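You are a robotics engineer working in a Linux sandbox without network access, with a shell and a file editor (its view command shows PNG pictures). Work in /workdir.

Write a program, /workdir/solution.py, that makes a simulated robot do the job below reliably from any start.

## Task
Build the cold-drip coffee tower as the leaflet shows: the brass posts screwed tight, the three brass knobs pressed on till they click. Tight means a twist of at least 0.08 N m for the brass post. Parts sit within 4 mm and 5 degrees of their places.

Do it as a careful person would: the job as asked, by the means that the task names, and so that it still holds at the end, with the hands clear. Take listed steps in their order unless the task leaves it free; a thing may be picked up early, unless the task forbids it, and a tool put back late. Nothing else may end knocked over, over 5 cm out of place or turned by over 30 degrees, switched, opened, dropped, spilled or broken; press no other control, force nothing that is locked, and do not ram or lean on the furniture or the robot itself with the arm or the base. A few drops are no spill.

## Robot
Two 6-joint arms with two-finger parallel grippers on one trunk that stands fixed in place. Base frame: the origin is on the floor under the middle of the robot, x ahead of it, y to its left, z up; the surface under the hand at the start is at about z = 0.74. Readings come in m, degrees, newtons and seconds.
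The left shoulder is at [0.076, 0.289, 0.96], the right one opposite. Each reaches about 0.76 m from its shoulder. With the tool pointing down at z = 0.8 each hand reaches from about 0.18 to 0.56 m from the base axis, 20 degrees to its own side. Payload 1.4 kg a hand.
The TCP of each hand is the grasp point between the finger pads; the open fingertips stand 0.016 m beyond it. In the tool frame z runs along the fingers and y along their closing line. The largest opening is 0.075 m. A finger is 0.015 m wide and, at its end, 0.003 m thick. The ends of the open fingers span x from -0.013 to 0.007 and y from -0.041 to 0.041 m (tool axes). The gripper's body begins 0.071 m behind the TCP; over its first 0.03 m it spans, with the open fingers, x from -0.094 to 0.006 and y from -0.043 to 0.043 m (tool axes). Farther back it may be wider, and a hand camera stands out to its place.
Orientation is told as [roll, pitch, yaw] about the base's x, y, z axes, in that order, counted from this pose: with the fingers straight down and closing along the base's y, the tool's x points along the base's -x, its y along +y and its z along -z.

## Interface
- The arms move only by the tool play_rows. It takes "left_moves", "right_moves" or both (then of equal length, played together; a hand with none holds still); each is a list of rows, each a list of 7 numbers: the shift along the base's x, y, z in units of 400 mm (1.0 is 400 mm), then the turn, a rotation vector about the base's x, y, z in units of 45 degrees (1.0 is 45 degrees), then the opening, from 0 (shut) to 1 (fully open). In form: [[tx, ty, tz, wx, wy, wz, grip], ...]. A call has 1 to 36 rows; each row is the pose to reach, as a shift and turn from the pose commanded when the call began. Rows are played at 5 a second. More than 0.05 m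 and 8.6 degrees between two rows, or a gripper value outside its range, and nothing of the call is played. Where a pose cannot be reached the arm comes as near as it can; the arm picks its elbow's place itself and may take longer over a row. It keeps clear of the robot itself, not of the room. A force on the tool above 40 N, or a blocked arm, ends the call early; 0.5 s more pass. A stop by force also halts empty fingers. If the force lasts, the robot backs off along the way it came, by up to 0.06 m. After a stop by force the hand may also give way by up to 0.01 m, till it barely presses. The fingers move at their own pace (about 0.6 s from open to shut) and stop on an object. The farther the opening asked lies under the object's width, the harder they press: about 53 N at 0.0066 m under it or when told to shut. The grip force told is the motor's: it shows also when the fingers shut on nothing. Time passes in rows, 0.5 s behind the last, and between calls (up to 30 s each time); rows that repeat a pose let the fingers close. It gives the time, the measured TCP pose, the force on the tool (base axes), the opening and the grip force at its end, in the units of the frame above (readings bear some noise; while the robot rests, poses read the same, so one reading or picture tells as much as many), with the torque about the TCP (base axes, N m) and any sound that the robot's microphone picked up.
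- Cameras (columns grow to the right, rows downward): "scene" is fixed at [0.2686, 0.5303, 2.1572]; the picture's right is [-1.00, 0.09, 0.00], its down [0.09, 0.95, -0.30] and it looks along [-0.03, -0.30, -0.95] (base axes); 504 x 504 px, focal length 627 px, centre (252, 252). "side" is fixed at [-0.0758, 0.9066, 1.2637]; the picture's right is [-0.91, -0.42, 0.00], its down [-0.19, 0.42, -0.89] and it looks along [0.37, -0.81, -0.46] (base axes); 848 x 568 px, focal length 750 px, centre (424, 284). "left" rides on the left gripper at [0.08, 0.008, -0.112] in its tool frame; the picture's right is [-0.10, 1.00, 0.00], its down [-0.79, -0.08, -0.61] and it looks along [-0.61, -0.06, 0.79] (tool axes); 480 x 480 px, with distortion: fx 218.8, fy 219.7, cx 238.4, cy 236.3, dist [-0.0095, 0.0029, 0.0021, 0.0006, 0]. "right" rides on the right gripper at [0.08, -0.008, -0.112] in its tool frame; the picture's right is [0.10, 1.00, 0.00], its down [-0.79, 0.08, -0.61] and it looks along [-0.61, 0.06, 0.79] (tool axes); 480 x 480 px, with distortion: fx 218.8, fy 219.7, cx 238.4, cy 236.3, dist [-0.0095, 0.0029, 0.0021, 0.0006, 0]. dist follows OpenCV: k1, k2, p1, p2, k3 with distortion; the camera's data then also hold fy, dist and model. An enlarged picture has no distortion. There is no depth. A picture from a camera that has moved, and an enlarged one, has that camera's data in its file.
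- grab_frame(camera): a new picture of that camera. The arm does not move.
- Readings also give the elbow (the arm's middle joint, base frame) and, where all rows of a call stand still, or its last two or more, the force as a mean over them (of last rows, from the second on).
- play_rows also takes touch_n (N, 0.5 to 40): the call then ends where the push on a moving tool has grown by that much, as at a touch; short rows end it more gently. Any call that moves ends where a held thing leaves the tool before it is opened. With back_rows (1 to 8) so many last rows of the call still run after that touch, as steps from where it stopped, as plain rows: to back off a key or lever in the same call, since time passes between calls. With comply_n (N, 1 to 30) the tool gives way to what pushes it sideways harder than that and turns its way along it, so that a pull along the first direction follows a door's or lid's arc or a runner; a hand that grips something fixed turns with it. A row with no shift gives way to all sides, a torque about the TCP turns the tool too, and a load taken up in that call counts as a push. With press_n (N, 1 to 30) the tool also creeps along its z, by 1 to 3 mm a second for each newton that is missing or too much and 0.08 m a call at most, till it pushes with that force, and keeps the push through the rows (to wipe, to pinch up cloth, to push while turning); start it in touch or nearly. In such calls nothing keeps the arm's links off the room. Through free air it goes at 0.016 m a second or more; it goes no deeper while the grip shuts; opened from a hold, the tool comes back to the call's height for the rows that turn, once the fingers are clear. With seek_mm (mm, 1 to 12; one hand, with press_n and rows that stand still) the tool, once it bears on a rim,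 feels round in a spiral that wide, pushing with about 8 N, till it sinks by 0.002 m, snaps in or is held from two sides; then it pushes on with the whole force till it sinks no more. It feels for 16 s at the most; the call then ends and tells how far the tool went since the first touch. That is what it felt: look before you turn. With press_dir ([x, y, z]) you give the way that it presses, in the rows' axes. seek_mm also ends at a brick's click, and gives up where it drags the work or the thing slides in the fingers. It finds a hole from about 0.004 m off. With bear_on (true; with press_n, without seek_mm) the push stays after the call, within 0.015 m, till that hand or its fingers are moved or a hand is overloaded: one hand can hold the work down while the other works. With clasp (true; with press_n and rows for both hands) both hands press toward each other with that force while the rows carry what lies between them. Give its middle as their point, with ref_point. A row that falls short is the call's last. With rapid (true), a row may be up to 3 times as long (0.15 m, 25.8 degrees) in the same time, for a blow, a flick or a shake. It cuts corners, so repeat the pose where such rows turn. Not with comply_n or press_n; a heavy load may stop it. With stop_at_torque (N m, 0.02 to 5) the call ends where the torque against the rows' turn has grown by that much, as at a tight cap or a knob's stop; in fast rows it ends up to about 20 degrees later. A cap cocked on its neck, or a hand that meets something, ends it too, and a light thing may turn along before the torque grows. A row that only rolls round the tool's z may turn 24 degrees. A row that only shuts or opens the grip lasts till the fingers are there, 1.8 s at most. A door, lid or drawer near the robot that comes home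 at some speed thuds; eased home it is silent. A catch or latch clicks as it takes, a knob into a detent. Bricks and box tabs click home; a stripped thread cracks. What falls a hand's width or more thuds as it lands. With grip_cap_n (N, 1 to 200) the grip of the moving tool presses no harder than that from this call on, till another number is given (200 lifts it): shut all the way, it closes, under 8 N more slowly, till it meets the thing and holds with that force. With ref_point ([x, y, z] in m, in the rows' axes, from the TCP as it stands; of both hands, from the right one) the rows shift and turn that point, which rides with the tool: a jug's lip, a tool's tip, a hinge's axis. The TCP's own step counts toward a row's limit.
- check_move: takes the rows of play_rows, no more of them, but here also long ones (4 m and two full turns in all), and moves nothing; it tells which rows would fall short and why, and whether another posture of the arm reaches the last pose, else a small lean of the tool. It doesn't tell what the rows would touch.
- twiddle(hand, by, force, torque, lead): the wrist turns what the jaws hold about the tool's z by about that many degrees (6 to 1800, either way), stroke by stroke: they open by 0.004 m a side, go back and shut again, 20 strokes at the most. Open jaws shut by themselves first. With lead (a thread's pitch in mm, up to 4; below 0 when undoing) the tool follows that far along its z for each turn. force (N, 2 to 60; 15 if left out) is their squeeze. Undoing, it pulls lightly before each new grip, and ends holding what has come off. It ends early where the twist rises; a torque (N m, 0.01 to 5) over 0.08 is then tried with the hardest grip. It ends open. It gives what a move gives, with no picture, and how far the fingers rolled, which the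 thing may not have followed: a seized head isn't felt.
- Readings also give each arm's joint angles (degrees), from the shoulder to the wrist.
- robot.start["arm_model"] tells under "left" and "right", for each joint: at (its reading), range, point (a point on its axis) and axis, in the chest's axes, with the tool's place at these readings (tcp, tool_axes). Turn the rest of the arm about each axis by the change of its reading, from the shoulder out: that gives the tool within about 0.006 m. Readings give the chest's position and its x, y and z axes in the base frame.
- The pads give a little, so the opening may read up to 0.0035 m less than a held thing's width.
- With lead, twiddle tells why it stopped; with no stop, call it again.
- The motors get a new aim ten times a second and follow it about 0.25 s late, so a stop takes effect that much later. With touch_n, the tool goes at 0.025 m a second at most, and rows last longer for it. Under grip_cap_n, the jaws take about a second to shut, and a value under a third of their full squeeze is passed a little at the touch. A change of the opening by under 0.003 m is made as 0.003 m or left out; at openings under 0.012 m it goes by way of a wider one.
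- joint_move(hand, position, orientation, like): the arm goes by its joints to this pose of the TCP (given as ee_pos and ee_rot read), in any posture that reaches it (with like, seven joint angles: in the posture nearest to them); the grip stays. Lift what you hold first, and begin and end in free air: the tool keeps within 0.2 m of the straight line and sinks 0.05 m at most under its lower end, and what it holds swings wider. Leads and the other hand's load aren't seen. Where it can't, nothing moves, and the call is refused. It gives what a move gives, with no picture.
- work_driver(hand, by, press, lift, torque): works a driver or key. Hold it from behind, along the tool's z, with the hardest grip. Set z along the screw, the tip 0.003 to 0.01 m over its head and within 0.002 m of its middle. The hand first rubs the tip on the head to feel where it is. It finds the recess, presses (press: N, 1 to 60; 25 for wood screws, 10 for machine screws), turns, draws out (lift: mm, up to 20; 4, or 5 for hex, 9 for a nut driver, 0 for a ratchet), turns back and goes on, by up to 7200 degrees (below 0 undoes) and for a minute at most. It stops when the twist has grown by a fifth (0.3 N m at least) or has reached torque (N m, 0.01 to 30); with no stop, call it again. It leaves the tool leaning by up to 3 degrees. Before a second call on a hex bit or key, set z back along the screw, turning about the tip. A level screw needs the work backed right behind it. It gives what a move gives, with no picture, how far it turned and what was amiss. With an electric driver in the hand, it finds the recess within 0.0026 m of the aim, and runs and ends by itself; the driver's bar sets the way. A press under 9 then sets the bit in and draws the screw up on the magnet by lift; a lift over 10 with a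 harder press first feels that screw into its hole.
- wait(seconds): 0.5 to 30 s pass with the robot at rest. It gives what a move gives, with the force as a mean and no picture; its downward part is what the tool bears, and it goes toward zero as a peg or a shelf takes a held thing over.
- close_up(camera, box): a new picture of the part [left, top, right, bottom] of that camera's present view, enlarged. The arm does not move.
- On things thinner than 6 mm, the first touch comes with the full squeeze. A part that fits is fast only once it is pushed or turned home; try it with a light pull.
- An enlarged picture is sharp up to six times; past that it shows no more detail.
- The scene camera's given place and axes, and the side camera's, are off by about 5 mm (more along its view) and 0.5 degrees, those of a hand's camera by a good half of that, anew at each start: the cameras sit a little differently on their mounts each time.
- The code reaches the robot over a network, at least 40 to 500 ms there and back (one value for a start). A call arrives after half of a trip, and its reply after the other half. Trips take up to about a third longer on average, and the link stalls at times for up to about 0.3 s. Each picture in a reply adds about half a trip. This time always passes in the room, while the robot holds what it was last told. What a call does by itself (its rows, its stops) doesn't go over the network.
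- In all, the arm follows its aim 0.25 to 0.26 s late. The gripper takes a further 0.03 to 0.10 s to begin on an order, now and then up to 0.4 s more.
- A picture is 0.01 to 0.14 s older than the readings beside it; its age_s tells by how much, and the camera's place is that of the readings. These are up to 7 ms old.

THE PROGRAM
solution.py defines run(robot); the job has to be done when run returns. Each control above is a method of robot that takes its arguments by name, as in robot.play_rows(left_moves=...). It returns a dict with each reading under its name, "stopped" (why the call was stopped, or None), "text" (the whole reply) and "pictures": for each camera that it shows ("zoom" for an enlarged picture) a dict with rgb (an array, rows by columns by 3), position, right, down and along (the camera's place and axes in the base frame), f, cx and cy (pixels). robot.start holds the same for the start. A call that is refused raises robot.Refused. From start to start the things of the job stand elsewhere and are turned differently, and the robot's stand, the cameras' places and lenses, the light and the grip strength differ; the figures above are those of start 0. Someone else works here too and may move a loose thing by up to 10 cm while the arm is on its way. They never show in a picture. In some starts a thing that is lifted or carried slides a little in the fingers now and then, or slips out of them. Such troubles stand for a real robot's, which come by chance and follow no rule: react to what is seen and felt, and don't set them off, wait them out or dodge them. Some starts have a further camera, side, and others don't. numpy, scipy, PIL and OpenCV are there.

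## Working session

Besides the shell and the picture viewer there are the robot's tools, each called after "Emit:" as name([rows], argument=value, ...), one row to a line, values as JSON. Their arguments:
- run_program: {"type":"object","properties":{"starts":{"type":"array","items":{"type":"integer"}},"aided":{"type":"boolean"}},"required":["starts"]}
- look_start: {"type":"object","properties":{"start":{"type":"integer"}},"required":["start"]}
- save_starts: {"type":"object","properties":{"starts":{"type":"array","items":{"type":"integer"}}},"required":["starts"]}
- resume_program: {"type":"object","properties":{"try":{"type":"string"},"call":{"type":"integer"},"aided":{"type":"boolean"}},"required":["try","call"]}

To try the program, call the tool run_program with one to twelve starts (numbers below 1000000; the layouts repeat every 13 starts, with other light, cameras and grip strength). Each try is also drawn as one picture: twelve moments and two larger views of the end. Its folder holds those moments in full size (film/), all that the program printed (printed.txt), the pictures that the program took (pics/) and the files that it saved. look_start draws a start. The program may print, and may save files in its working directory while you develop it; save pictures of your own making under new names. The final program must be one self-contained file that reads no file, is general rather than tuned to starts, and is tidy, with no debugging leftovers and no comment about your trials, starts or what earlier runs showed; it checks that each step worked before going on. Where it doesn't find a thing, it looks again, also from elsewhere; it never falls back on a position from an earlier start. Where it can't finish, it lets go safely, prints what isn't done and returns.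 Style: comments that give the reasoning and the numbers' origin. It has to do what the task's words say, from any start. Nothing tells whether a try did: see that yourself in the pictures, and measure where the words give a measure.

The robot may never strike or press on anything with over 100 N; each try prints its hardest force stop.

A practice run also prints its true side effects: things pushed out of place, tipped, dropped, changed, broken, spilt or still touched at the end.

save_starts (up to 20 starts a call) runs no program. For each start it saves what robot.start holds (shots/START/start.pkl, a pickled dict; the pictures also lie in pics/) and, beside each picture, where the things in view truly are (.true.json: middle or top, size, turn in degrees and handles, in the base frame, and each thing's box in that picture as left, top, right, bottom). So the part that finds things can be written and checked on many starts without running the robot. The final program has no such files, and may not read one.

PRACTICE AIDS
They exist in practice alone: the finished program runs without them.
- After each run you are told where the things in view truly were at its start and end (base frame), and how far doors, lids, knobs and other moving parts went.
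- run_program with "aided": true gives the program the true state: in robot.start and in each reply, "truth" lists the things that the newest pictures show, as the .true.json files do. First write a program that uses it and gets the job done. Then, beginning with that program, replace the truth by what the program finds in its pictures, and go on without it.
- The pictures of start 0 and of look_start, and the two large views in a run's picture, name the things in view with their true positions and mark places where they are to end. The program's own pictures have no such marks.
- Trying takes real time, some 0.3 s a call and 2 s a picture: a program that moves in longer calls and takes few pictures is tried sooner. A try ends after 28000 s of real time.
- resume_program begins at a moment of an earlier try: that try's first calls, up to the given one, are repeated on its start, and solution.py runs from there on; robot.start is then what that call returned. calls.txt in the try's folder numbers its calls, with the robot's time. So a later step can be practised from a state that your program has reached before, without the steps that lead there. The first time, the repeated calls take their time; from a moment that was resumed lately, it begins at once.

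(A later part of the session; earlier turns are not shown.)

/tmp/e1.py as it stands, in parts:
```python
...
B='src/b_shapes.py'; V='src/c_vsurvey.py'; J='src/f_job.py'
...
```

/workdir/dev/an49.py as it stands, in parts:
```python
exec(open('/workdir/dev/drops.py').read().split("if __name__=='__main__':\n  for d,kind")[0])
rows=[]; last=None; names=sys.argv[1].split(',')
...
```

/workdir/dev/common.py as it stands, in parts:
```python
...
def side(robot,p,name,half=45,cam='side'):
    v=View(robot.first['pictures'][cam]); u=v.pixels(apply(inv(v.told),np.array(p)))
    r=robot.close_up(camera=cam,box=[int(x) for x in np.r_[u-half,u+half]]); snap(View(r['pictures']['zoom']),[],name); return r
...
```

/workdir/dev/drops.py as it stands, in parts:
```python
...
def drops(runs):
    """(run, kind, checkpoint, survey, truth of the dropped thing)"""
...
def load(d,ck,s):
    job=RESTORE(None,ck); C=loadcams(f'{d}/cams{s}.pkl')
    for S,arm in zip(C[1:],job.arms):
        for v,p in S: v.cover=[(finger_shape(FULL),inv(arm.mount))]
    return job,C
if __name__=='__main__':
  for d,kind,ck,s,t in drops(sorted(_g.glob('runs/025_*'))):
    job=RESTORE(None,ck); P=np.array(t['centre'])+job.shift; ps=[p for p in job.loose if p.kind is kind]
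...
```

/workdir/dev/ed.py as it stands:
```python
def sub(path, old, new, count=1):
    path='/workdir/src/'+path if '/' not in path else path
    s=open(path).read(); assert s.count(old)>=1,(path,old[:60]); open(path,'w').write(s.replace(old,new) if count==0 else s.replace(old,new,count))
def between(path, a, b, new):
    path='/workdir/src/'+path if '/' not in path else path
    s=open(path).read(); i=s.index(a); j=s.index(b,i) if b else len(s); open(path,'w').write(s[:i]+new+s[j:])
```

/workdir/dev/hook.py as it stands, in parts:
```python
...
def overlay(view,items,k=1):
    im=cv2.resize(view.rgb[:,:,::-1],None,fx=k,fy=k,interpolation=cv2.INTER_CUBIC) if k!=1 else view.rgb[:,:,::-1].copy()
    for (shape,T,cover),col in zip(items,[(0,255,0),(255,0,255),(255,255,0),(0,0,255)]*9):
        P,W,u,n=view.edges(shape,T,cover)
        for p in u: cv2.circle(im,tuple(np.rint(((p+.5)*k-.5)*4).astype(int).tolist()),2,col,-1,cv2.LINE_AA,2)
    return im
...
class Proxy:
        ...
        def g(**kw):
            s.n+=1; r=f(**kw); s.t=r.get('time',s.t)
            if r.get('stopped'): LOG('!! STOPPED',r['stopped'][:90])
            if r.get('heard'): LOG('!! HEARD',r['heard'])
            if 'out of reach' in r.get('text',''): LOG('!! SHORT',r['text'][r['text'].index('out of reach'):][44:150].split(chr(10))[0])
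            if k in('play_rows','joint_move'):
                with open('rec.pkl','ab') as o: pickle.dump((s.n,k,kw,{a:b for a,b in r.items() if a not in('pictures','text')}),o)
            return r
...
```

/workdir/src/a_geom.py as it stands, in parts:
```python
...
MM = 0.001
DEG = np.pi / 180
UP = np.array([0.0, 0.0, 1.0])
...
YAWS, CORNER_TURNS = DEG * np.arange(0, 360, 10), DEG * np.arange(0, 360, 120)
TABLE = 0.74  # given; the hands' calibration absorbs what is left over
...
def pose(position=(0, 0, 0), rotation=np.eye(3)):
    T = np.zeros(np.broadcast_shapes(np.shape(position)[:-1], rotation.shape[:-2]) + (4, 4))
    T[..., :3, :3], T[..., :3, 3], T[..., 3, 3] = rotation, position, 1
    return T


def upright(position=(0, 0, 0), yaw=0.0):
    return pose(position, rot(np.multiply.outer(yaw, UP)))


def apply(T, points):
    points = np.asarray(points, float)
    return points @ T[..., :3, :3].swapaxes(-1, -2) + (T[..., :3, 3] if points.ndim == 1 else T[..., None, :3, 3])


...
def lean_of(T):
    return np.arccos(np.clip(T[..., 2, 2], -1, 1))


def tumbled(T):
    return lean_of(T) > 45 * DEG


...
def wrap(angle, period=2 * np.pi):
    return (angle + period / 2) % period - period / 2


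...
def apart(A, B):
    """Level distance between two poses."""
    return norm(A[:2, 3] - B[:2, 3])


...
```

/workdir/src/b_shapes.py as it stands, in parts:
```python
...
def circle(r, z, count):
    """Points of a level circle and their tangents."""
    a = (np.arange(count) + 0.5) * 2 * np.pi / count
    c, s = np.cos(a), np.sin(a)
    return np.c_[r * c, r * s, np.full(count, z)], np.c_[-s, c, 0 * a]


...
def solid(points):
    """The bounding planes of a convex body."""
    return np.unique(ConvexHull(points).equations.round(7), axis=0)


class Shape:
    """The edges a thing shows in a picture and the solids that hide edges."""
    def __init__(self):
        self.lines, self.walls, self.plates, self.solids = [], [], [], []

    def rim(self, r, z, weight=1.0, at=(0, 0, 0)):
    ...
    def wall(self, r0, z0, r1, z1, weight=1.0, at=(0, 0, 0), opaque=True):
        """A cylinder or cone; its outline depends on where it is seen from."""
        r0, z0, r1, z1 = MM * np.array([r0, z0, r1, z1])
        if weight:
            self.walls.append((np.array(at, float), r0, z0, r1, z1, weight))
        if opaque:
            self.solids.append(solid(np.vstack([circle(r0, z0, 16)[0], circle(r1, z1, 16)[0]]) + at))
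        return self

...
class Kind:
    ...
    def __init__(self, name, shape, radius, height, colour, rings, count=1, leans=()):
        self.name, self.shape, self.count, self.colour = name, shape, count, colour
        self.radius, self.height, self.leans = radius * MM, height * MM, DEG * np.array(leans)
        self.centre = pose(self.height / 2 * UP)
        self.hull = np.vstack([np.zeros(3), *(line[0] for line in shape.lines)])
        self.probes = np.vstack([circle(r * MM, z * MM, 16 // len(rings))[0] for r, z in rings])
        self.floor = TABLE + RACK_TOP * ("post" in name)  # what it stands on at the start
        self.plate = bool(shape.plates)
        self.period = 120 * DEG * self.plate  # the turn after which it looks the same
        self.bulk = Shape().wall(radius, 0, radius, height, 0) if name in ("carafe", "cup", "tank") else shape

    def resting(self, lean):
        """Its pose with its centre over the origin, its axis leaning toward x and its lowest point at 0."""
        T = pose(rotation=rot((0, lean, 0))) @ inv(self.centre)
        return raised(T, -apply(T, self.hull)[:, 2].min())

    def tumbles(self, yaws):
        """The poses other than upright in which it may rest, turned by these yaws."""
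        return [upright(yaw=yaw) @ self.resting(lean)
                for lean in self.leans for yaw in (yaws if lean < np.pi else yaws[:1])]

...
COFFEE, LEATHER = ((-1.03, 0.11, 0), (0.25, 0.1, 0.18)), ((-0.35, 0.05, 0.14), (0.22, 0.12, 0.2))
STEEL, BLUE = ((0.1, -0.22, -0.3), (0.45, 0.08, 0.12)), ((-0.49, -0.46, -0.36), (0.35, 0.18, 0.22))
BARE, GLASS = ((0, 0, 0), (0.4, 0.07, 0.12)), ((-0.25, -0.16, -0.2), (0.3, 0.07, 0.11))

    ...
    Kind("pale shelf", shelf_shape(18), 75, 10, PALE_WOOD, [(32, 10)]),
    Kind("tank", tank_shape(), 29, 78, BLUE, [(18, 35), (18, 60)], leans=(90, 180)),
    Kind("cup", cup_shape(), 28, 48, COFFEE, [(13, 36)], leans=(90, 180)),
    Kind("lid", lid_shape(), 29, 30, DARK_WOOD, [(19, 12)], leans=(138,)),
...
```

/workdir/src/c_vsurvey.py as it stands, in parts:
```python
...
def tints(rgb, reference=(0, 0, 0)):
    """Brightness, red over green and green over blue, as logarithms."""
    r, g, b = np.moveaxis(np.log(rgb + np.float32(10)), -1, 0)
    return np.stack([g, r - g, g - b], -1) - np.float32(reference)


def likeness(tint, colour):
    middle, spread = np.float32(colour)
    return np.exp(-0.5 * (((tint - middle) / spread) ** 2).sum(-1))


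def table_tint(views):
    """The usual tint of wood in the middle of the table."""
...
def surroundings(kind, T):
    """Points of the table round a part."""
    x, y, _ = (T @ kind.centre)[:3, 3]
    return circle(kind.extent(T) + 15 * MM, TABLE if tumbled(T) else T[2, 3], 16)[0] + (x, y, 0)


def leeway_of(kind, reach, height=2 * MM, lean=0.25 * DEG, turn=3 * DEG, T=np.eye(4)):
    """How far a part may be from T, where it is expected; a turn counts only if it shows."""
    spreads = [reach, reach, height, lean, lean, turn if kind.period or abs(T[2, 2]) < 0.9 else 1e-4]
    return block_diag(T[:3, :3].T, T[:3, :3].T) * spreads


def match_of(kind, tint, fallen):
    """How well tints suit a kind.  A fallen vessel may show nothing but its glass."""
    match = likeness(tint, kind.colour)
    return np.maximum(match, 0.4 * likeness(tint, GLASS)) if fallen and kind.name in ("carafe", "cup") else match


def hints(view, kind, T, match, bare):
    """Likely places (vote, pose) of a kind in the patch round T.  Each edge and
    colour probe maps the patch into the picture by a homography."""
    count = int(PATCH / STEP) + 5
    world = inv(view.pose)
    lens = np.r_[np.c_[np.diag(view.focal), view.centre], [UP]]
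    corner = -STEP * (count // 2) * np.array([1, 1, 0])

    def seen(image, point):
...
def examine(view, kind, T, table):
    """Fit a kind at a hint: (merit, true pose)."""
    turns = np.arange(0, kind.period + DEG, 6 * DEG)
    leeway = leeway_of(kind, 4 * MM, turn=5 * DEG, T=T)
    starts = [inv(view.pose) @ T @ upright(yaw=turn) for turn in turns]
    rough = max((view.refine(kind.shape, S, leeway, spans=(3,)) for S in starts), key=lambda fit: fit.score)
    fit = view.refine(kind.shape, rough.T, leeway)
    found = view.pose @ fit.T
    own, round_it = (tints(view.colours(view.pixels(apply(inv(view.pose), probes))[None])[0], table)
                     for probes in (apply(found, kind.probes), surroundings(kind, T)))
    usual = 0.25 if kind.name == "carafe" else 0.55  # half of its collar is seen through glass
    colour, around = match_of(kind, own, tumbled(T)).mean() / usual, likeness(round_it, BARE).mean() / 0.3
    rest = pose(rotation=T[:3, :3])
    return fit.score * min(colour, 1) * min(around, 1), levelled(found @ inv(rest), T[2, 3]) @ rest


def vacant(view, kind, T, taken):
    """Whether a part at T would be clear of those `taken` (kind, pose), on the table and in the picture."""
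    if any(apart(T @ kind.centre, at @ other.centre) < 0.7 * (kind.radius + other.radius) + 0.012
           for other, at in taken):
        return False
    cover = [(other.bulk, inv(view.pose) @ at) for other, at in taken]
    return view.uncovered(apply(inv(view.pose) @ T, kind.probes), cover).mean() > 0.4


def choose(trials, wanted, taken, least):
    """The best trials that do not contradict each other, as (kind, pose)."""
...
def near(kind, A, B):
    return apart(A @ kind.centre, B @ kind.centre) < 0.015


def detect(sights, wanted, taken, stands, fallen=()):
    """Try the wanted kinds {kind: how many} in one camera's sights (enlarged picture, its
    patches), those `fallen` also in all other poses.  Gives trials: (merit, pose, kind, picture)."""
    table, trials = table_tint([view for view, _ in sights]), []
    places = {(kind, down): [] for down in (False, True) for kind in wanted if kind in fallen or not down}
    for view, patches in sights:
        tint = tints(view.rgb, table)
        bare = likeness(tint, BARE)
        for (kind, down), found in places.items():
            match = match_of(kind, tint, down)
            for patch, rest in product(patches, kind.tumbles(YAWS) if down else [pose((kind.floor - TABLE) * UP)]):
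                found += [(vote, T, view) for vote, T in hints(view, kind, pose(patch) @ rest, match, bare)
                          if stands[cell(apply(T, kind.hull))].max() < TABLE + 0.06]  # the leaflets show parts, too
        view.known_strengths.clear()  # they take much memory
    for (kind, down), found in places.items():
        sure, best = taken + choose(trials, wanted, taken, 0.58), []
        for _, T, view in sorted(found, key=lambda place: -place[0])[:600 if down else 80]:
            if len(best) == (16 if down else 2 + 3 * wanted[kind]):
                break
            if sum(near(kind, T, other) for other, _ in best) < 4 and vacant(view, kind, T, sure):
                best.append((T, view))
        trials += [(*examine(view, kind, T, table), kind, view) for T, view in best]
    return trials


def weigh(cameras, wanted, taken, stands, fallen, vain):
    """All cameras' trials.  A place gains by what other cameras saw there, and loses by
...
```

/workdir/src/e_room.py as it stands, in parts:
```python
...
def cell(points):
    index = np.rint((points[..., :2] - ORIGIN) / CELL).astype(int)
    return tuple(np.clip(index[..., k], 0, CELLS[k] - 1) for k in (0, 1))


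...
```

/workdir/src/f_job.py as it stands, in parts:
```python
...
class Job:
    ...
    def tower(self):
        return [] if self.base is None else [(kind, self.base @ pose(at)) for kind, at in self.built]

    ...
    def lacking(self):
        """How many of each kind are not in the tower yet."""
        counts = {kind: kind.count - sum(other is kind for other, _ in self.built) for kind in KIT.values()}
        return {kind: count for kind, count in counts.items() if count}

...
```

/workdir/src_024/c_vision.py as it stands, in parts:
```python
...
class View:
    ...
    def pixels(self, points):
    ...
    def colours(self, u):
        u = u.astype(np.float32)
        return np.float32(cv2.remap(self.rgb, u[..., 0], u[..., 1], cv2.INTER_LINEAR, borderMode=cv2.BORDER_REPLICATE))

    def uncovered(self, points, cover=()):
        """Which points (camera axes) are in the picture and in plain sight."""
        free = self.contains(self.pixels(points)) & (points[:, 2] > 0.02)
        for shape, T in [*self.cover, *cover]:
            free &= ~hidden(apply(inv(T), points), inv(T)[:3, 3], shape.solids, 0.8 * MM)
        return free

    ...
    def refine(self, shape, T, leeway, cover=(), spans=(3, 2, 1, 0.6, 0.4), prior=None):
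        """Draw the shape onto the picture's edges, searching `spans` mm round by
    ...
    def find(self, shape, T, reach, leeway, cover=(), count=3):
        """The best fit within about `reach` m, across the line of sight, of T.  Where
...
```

View /workdir/pics/b.png

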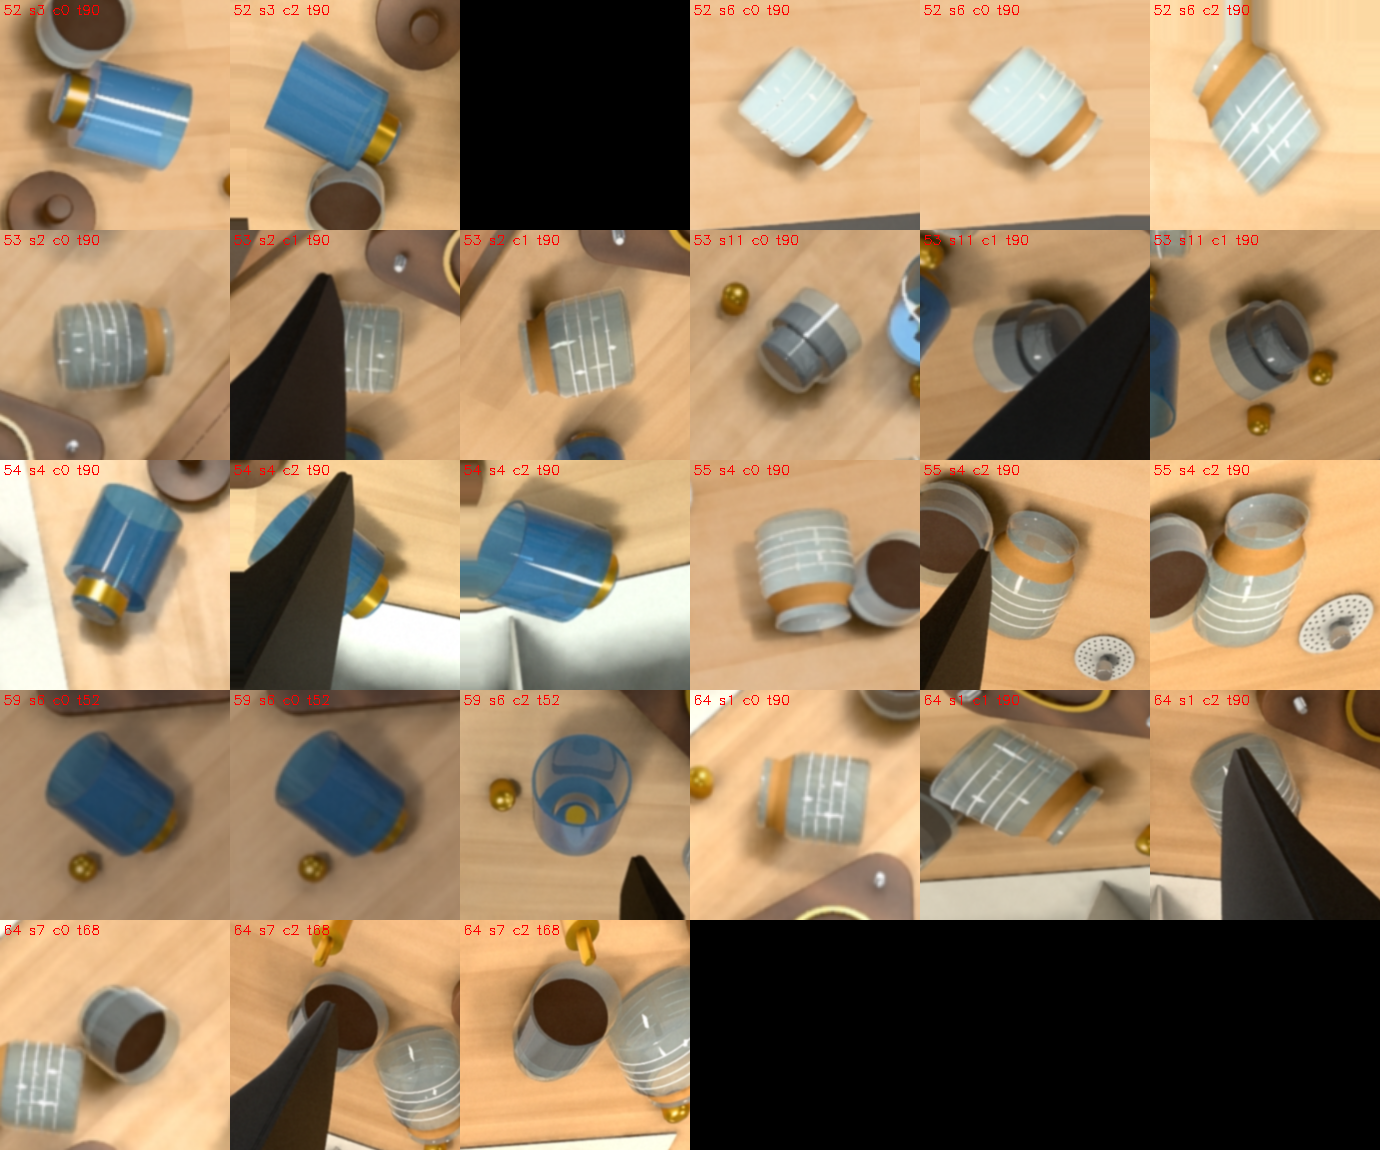

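View /workdir/pics/a.png

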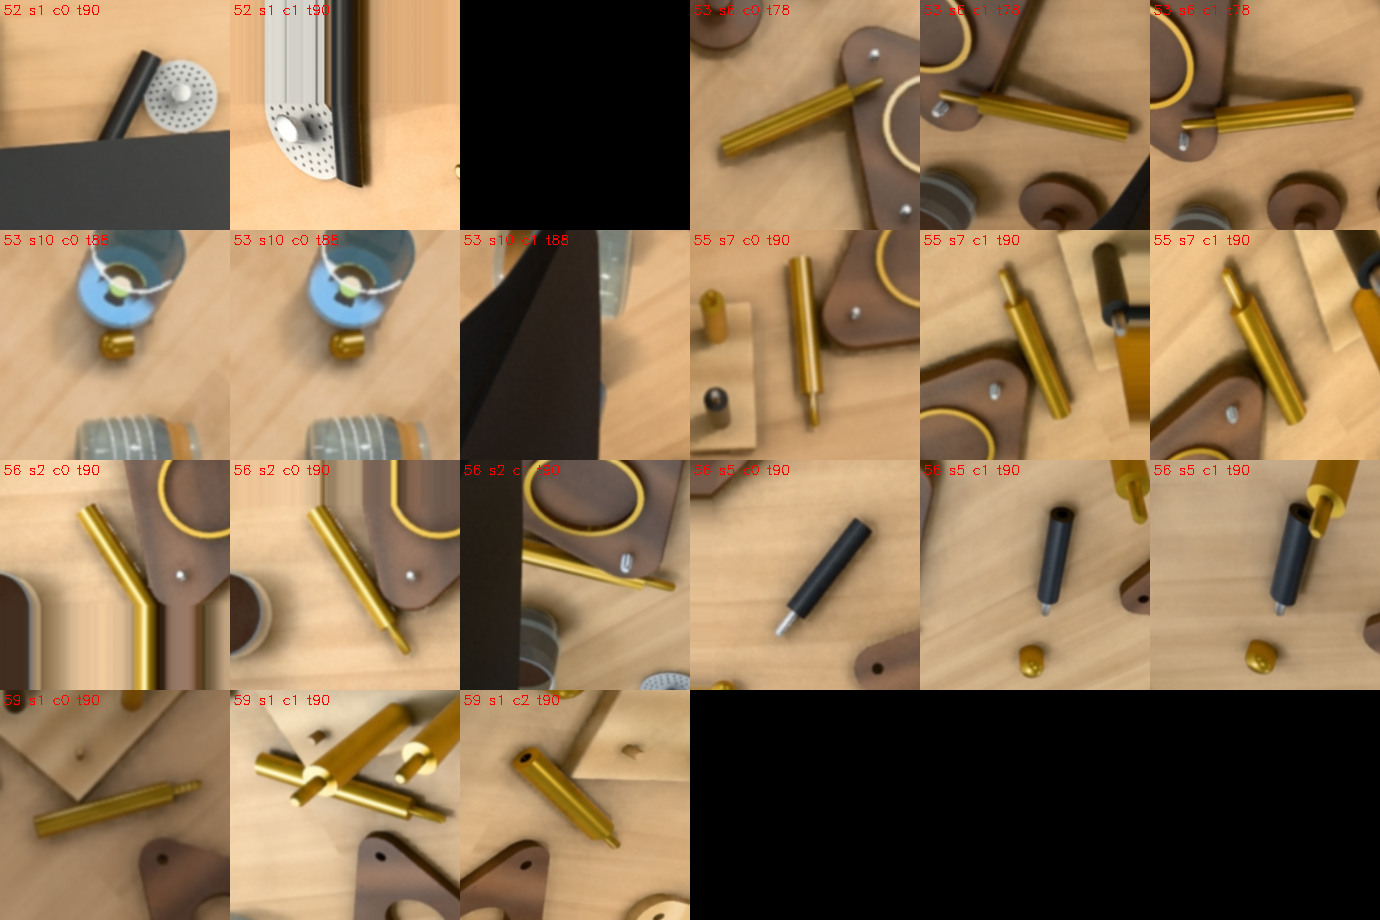

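```bash
cd /workdir && cat > /tmp/e.py <<'EOF'
exec(open('dev/ed.py').read())
F='src/b_shapes.py'
sub(F,'''        self.lines, self.walls, self.plates, self.solids = [], [], [], []
''','''        self.lines, self.walls, self.plates, self.solids, self.glass = [], [], [], [], []
''')
sub(F,'''        if opaque:
            self.solids.append(solid(np.vstack([circle(r0, z0, 16)[0], circle(r1, z1, 16)[0]]) + at))
''','''        body = solid(np.vstack([circle(r0, z0, 16)[0], circle(r1, z1, 16)[0]]) + at)
        (self.solids if opaque else self.glass).append(body)
''')
EOF
python3 /tmp/e.py; cat > dev/an50.py <<'EOF'
exec(open('/workdir/dev/drops.py').read().split("if __name__=='__main__':\n  for d,kind")[0])
last=None; ims=[]
for d,kind,ck,s,t in drops(sorted(_g.glob('runs/025_*'))):
    if t['tilt']<5 or (d,kind)==last or kind.name not in ('carafe','cup','tank'): continue
    last=(d,kind); job,C=load(d,ck,s); P=np.array(t['centre'])+job.shift
    closed=copy(kind.shape); closed.solids=closed.solids+closed.glass
    for c,S in enumerate(C):
        table=table_tint([v for v,_ in S])
        for v,p in S:
            if (abs(p[:,:2]-P[:2]).max(1)<.08).any() and v.uncovered(apply(inv(v.pose),P+np.array([[0,0,0],[.03,0,0],[-.03,0,0],[0,.03,0],[0,-.03,0]]))).all():
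                out=[]
                for sh in (kind.shape,closed):
                    Ts=[upright((*P[:2],TABLE),y)@kind.resting(t['tilt']*DEG) for y in YAWS[::3]]
                    fs=[v.find(sh,inv(v.pose)@T,.012,leeway_of(kind,.008,4*MM,3*DEG,10*DEG,T),count=2) for T in Ts]; f=max(fs,key=lambda f:f.score); out.append('%.2f(%.2f)'%(f.score,np.median([g.score for g in fs])))
                im=overlay(v,[(sh,f.T,())]); Q=apply(f.T,(0,0,.03)); u=v.pixels(Q); h=int(.06*v.focal[0]/Q[2]); ims.append(cv2.resize(cv2.getRectSubPix(im,(2*h,2*h),tuple(map(float,u))),(230,230)))
                pr=np.vstack([circle(.008,z*MM,8)[0] for z in (14,28)]); tt=tints(v.colours(v.pixels(apply(f.T,pr))[None])[0],table)
                W=v.pose@f.T; print(d[-2:],kind.name,c,*out,'lean %.0f yaw %.0f (%.0f)'%(lean_of(W)/DEG,np.arctan2(W[1,2],W[0,2])/DEG,t['yaw']),np.median(tt,0),tt.std(0))
ims+=[ims[0]*0]*(-len(ims)%6)
cv2.imwrite('pics/a.png',np.vstack([np.hstack(ims[i:i+6]) for i in range(0,len(ims),6)]))
EOF
python3 dev/an50.py; grep -v "travel\|checkpoint\|TRUTH" runs/025_start55/log.txt | awk '/DROPPED brass/{p=1} p' | grep -v "found [^b]\|found black" | cut -c1-200 | head -30
```

```text
52 tank 0 0.27(0.23) 0.66(0.23) lean 91 yaw -109 (-20) [-0.08 -0.17 -0.16] [0.26 0.27 0.72]
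52 tank 2 0.64(0.17) 0.68(0.19) lean 90 yaw -109 (-20) [-0.48 -0.71 -0.56] [0.05 0.11 0.05]
52 carafe 0 0.27(0.19) 0.54(0.20) lean 92 yaw -134 (-46) [ 0.26 -0.3  -0.3 ] [0.01 0.01 0.  ]
52 carafe 2 0.23(0.16) 0.27(0.17) lean 92 yaw -141 (-46) [ 0.12 -0.28 -0.29] [0.02 0.01 0.01]
53 carafe 0 0.53(0.29) 0.54(0.30) lean 90 yaw -134 (136) [-0.01 -0.25 -0.24] [0.09 0.01 0.01]
53 carafe 1 0.25(0.22) 0.45(0.23) lean 91 yaw -132 (136) [ 0.17 -0.24 -0.24] [0.09 0.01 0.02]
53 carafe 2 0.30(0.24) 0.35(0.24) lean 90 yaw 31 (136) [-0.19 -0.2  -0.27] [0.08 0.15 0.24]
53 cup 0 0.49(0.26) 0.46(0.27) lean 90 yaw -93 (-3) [-0.21 -0.26 -0.29] [0.21 0.01 0.01]
53 cup 1 0.46(0.22) 0.47(0.25) lean 90 yaw -92 (-3) [-0.48 -0.24 -0.3 ] [0.24 0.04 0.03]
53 cup 2 0.40(0.22) 0.42(0.24) lean 90 yaw -93 (-3) [-0.08 -0.27 -0.34] [0.06 0.01 0.01]
54 tank 0 0.59(0.23) 0.65(0.24) lean 91 yaw -125 (-34) [-0.41 -0.16 -0.12] [0.27 0.25 0.7 ]
54 tank 2 0.54(0.20) 0.59(0.21) lean 89 yaw -125 (-34) [-0.47 -0.7  -0.53] [0.26 0.17 0.08]
55 carafe 0 0.53(0.25) 0.42(0.26) lean 87 yaw 172 (-97) [ 0.21 -0.25 -0.26] [0.04 0.02 0.01]
55 carafe 2 0.37(0.22) 0.38(0.23) lean 86 yaw 176 (-97) [ 0.22 -0.25 -0.28] [0.12 0.13 0.2 ]
59 tank 0 0.50(0.22) 0.55(0.24) lean 52 yaw -169 (-149) [-0.59 -0.76 -0.56] [0.02 0.06 0.04]
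59 tank 2 0.55(0.20) 0.64(0.22) lean 52 yaw -169 (-149) [-0.49 -0.24 -0.3 ] [0.13 0.18 0.39]
64 carafe 0 0.51(0.26) 0.53(0.26) lean 88 yaw 38 (127) [ 0.05 -0.23 -0.26] [0.08 0.02 0.01]
64 carafe 1 0.48(0.23) 0.48(0.24) lean 92 yaw 34 (127) [-0.07 -0.22 -0.23] [0.1  0.01 0.02]
64 carafe 2 0.49(0.22) 0.56(0.23) lean 91 yaw 36 (127) [-0.01 -0.28 -0.31] [0.05 0.01 0.02]
64 cup 0 0.55(0.28) 0.55(0.30) lean 69 yaw 174 (-89) [-0.49 -0.22 -0.25] [0.38 0.17 0.2 ]
64 cup 2 0.37(0.20) 0.33(0.23) lean 70 yaw 177 (-89) [-1.28  0.19  0.24] [0.46 0.2  0.25]
[788 1022] DROPPED brass post [520.   170.   835.91]
[788 1022] !! SETBACK Lost('dropped')
[864 1077] found brass post [458.08 247.85 810.  ] lean 0 yaw 0 [(0.94, True)]
[864 1077] found brass post [449.31 196.41 810.  ] lean 0 yaw 0 [(0.86, True)]
[864 1077] found brass post [431.24 144.25 810.  ] lean 0 yaw 0 [(0.75, False)]
[865 1077] PICK brass post left cost 0.25 tilt 30 [431.24 144.25 754.  ] lean 0 
[868 1115] locate brass post 0.27 [  44.58   -3.4    -6.77 -126.53    1.65  126.53] [0.25 0.12 0.13 0.15 0.14 0.25 0.27 0.11 0.14 0.16 0.15 0.24]
[868 1115] !! SETBACK Lost('the brass post is not where it was')
[943 1170] found brass post [455.53 250.56 810.  ] lean 0 yaw 0 [(0.92, True)]
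[943 1170] found brass post [449.45 197.27 810.  ] lean 0 yaw 0 [(0.87, True)]
[943 1170] found brass post [457.88 141.25 810.  ] lean 0 yaw 0 [(0.77, False)]
[944 1170] PICK brass post left cost 0.31 tilt 30 [457.88 141.25 754.  ] lean 0 
[947 1208] locate brass post 0.31 [-61.18  -2.84  -7.14   2.03  89.99  -2.03] [0.31 0.18 0.12 0.14 0.12 0.14 0.23 0.11 0.14 0.14 0.12 0.17]
[947 1208] !! SETBACK Lost('the brass post is not where it was')
[1029 1260] found brass post [446.53 198.39 810.  ] lean 0 yaw 0 [(0.93, True)]
[1029 1260] found brass post [455.36 249.5  810.  ] lean 0 yaw 0 [(0.92, True)]
[1029 1260] found brass post [454.12 138.8  747.42] lean 90 yaw -7 [(0.51, True)]
[1030 1260] !! SETBACK Trouble('no grasp of the brass post suits both its places')
[1031 1260] !! SETBACK Trouble('no grasp of the brass post suits both its places')
[1031 1260] RESULT brass post:FAIL:0>0>90>90
```

View /workdir/pics/a.png

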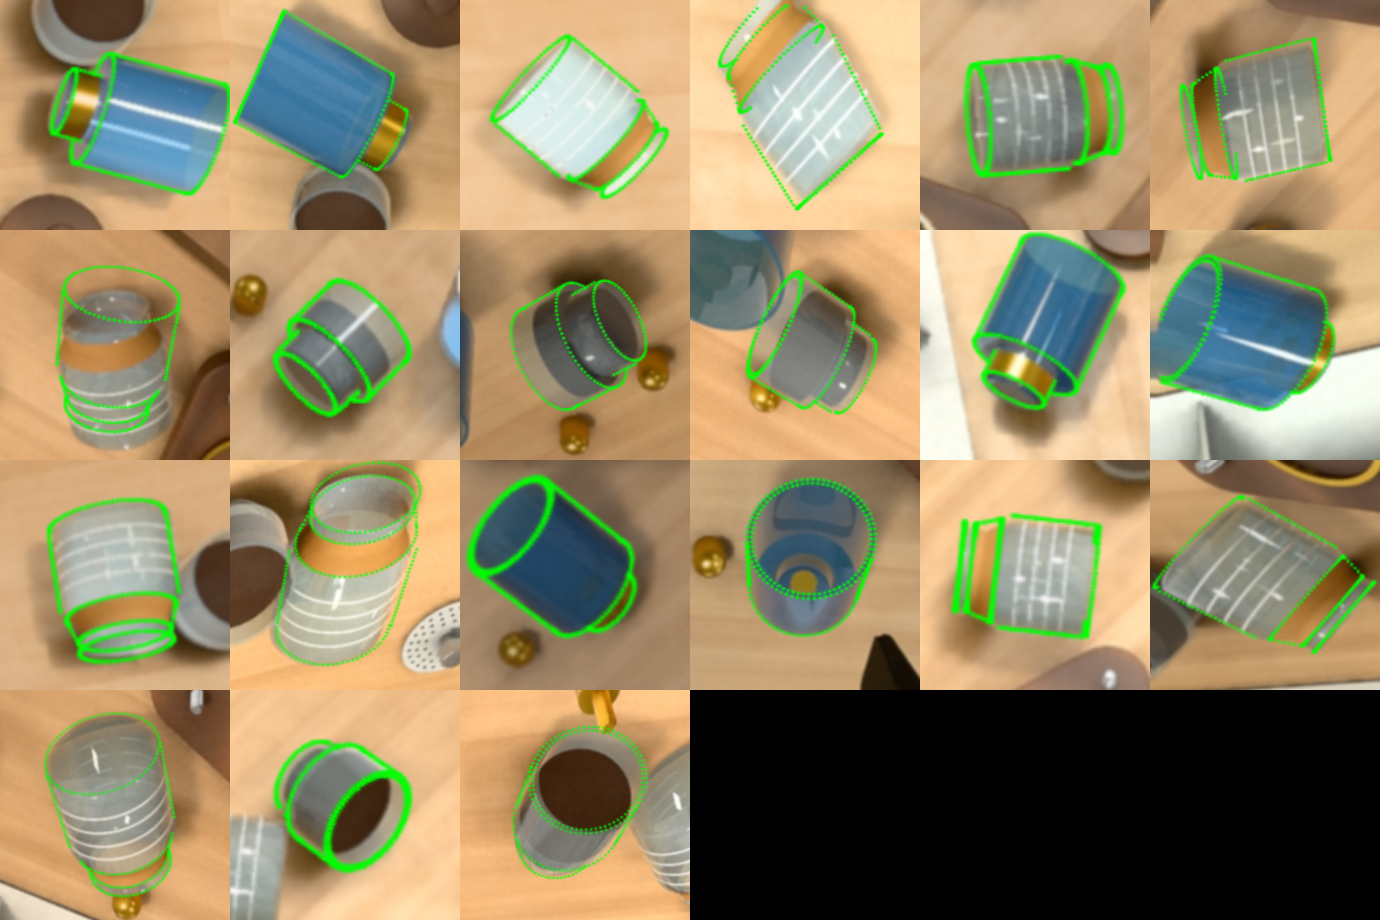

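```bash
cd /workdir && cat > /tmp/e.py <<'EOF'
exec(open('dev/ed.py').read())
F='src/b_shapes.py'
sub(F,'''        self.bulk = Shape().wall(radius, 0, radius, height, 0) if name in ("carafe", "cup", "tank") else shape
''','''        self.bulk = Shape().wall(radius, 0, radius, height, 0) if shape.glass else shape
        # From the side one cannot see through a vessel, and a colourless one shows only its glass.
        self.side = side = copy(self)
        side.shape = copy(shape)
        side.shape.solids = shape.solids + shape.glass
        if name in ("carafe", "cup"):
            side.colour, side.probes = GLASS, np.vstack([circle(12 * MM, z * MM, 8)[0] for z in (14, 28)])

    def look(self, T):
        """The kind as it shows at T."""
        return self.side if tumbled(T) else self
''')
sub(F,'((-0.25, -0.16, -0.2), (0.3, 0.07, 0.11))','((-0.1, -0.21, -0.24), (0.45, 0.08, 0.09))')
sub(F,'[(18, 35), (18, 60)], leans=(90, 180))','[(18, 35), (18, 60)], leans=(52, 90, 180))')
sub(F,'[(13, 36)], leans=(90, 180))','[(13, 36)], leans=(68, 90, 180))')
F='src/c_vsurvey.py'
between(F,'def match_of(','def hints(','')
sub(F,'''    own, round_it = (tints(view.colours(view.pixels(apply(inv(view.pose), probes))[None])[0], table)
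                     for probes in (apply(found, kind.probes), surroundings(kind, T)))
    usual = 0.25 if kind.name == "carafe" else 0.55  # half of its collar is seen through glass
    colour, around = match_of(kind, own, tumbled(T)).mean() / usual, likeness(round_it, BARE).mean() / 0.3
''','''    own, round_it = (tints(view.colours(view.pixels(apply(inv(view.pose), probes))[None])[0], table)
                     for probes in (apply(found, kind.probes), surroundings(kind, T)))
    usual = 0.25 if kind.colour is LEATHER else 0.55  # half of the carafe's collar is seen through glass
    colour, around = likeness(own, kind.colour).mean() / usual, likeness(round_it, BARE).mean() / 0.3
''')
sub(F,'''    if any(apart(T @ kind.centre, at @ other.centre) < 0.7 * (kind.radius + other.radius) + 0.012
           for other, at in taken):
        return False
''','''    share, gap = (0.6, 0) if tumbled(T) else (0.7, 0.012)  # a part that rolls comes to rest against another
    if any(apart(T @ kind.centre, at @ other.centre) < share * (kind.radius + other.radius) + gap for other, at in taken):
        return False
''')
sub(F,'@ T, kind.probes), cover).mean() > 0.4','@ T, kind.look(T).probes), cover).mean() > 0.4')
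sub(F,'''    return apart(A @ kind.centre, B @ kind.centre) < 0.015
''','''    """Whether two poses are much the same."""
    return apart(A @ kind.centre, B @ kind.centre) < 0.015 and A[:3, 2] @ B[:3, 2] > 0.9
''')
between(F,'''            match = match_of(kind, tint, down)''','''        view.known_strengths.clear()''','''            look = kind.side if down else kind
            match = likeness(tint, look.colour)
            for patch, rest in product(patches, kind.tumbles(YAWS) if down else [pose((kind.floor - TABLE) * UP)]):
                found += [(vote, T, view) for vote, T in hints(view, look, pose(patch) @ rest, match, bare)
                          if stands[cell(apply(T, kind.hull))].max() < TABLE + 0.06]  # the leaflets show parts, too
''')
sub(F,'''            if sum(near(kind, T, other) for other, _ in best) < 4 and vacant(view, kind, T, sure):
''','''            if sum(near(kind, T, other) for other, _ in best) < 3 and vacant(view, kind, T, sure):
''')
sub(F,'examine(view, kind, T, table), kind, view)','examine(view, kind.look(T), T, table), kind, view)')
sub(F,'''    fit = view.refine(kind.shape, rough.T, leeway)
''','''    fit = view.refine(kind.shape, rough.T, leeway)
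''')
EOF
python3 /tmp/e.py; cat > dev/an51.py <<'EOF'
exec(open('/workdir/dev/drops.py').read().split("if __name__=='__main__':\n  for d,kind")[0])
cnt={}; k=0
for d,kind,ck,s,t in drops(sorted(_g.glob('runs/025_*'))):
    if t['tilt']<5 and not (d[-2:],s) in (('54',3),('59',2)): continue
    cnt[d,kind]=cnt.get((d,kind),0)+1
    if cnt[d,kind]>1: continue
    k+=1
    if k%2!=int(sys.argv[1]) or (len(sys.argv)>2 and kind.name not in sys.argv[2].split(',')): continue
    job,C=load(d,ck,s); P=np.array(t['centre'])+job.shift; t0=time.time()
    wanted=job.lacking(); taken=job.tower(); trials=weigh(C,wanted,taken,job.stands,{kind},[]); got=choose(trials,wanted,taken,.22)
    mine=[x for x in trials if x[2] is kind]; off=lambda T:norm((T@kind.centre)[:2,3]-P[:2])*1e3
    g=min([T for kk,T in got if kk is kind],key=off,default=None)
    rest=[x for x in mine if off(x[1])>40 and not any(x[1] is T or near(kind,x[1],T) for kk,T in got if off(T)>40 and kind.count>1 and not tumbled(T))]
    print(d[-2:],s,kind.name,'tilt',t['tilt'],'yaw',wrap((t['yaw']-90)*DEG)/DEG//1,'| got',None if g is None else 'off %.0f lean %.0f yaw %.0f'%(off(g),lean_of(g)/DEG,np.arctan2(g[1,2],g[0,2])/DEG),'| near',[('%.2f'%x[0],int(off(x[1])),int(lean_of(x[1])/DEG+.5),int(np.arctan2(x[1][1,2],x[1][0,2])/DEG)) for x in sorted(mine,key=lambda x:-x[0]) if off(x[1])<40][:4],'false %.2f'%max([x[0] for x in rest],default=0),'%.0fs'%(time.time()-t0),flush=True)
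EOF
(timeout 575 python3 dev/an51.py 0 > /tmp/p1.txt 2>&1 &); timeout 575 python3 dev/an51.py 1 > /tmp/p2.txt 2>&1;  cat /tmp/p1.txt /tmp/p2.txt
```

```text
52 3 tank tilt 90 yaw -110.0 | got off 5 lean 90 yaw -109 | near [('0.34', 5, 90, -108), ('0.33', 8, 90, -108), ('0.32', 3, 90, -109), ('0.31', 8, 90, 71)] false 0.06 69s
53 2 carafe tilt 90 yaw 45.0 | got off 3 lean 90 yaw -134 | near [('0.91', 2, 90, -134), ('0.91', 2, 90, -134), ('0.85', 3, 90, -134), ('0.84', 1, 90, -134)] false 0.20 45s
53 10 knob tilt 88 yaw -129.0 | got off 117 lean 90 yaw -147 | near [('0.59', 5, 90, -136), ('0.58', 5, 90, -129), ('0.57', 5, 90, -120), ('0.54', 2, 90, 159)] false 0.71 41s
54 3 black post tilt 0 yaw 137.0 | got off 25 lean 0 yaw 0 | near [('0.71', 24, 0, 0), ('0.65', 33, 0, 0), ('0.63', 7, 0, 0), ('0.59', 12, 0, 0)] false 0.35 42s
55 4 carafe tilt 90 yaw 173.0 | got off 6 lean 90 yaw 172 | near [('0.71', 6, 90, 171), ('0.71', 6, 90, 171), ('0.66', 8, 90, 171), ('0.65', 3, 90, 171)] false 0.27 45s
56 2 brass post tilt 90 yaw -149.0 | got off 13 lean 90 yaw 31 | near [('0.88', 12, 90, 30), ('0.82', 6, 90, 30), ('0.72', 10, 90, -149), ('0.71', 14, 90, -149)] false 0.43 48s
59 1 brass post tilt 90 yaw 63.0 | got off 5 lean 90 yaw 63 | near [('1.08', 5, 90, 62), ('1.05', 2, 90, 62), ('0.93', 11, 90, 60), ('0.86', 4, 90, 59)] false 0.47 41s
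59 6 tank tilt 52 yaw 121.0 | got off 2 lean 52 yaw -169 | near [('0.77', 2, 52, -168), ('0.75', 3, 52, -169), ('0.72', 2, 52, -168), ('0.48', 2, 52, -171)] false 0.15 65s
52 1 black post tilt 90 yaw -32.0 | got off 19 lean 90 yaw -30 | near [('0.37', 18, 90, -30), ('0.35', 8, 90, -29), ('0.35', 4, 90, 149), ('0.30', 7, 90, 147)] false 0.27 46s
52 6 carafe tilt 90 yaw -136.0 | got off 10 lean 90 yaw -136 | near [('0.39', 9, 90, -135), ('0.36', 13, 90, -135), ('0.36', 13, 90, -135), ('0.35', 9, 90, -132)] false 0.28 44s
53 6 brass post tilt 78 yaw 90.0 | got off 7 lean 90 yaw -108 | near [('0.86', 6, 90, -108), ('0.80', 24, 90, 71), ('0.76', 11, 90, 71), ('0.73', 1, 90, -112)] false 0.31 43s
53 11 cup tilt 90 yaw -93.0 | got off 124 lean 68 yaw -132 | near [('0.40', 12, 68, 120), ('0.39', 13, 68, 117), ('0.38', 7, 68, 107), ('0.37', 0, 90, -92)] false 0.64 72s
54 4 tank tilt 90 yaw -124.0 | got off 8 lean 52 yaw -139 | near [('0.31', 8, 52, -138), ('0.26', 27, 52, -143), ('0.26', 27, 52, 123), ('0.25', 27, 52, -141)] false 0.22 72s
55 7 brass post tilt 90 yaw 173.0 | got off 23 lean 90 yaw -11 | near [('0.60', 22, 90, -11), ('0.57', 25, 90, -9), ('0.56', 25, 90, -11), ('0.55', 1, 90, 170)] false 0.28 44s
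56 5 black post tilt 90 yaw 139.0 | got off 9 lean 90 yaw -41 | near [('0.48', 8, 90, -41), ('0.46', 10, 90, -41), ('0.43', 24, 90, 138), ('0.36', 19, 90, -42)] false 0.45 44s
59 2 knob tilt 0 yaw -3.0 | got off 4 lean 0 yaw 0 | near [('0.63', 3, 0, 0), ('0.52', 6, 0, 0), ('0.42', 8, 90, 128), ('0.40', 5, 90, -50)] false 0.50 37s
64 1 carafe tilt 90 yaw 36.0 | got off 13 lean 90 yaw 33 | near [('0.76', 12, 90, 33), ('0.74', 10, 90, 36), ('0.73', 7, 90, 37), ('0.73', 16, 90, 37)] false 0.20 40s
```

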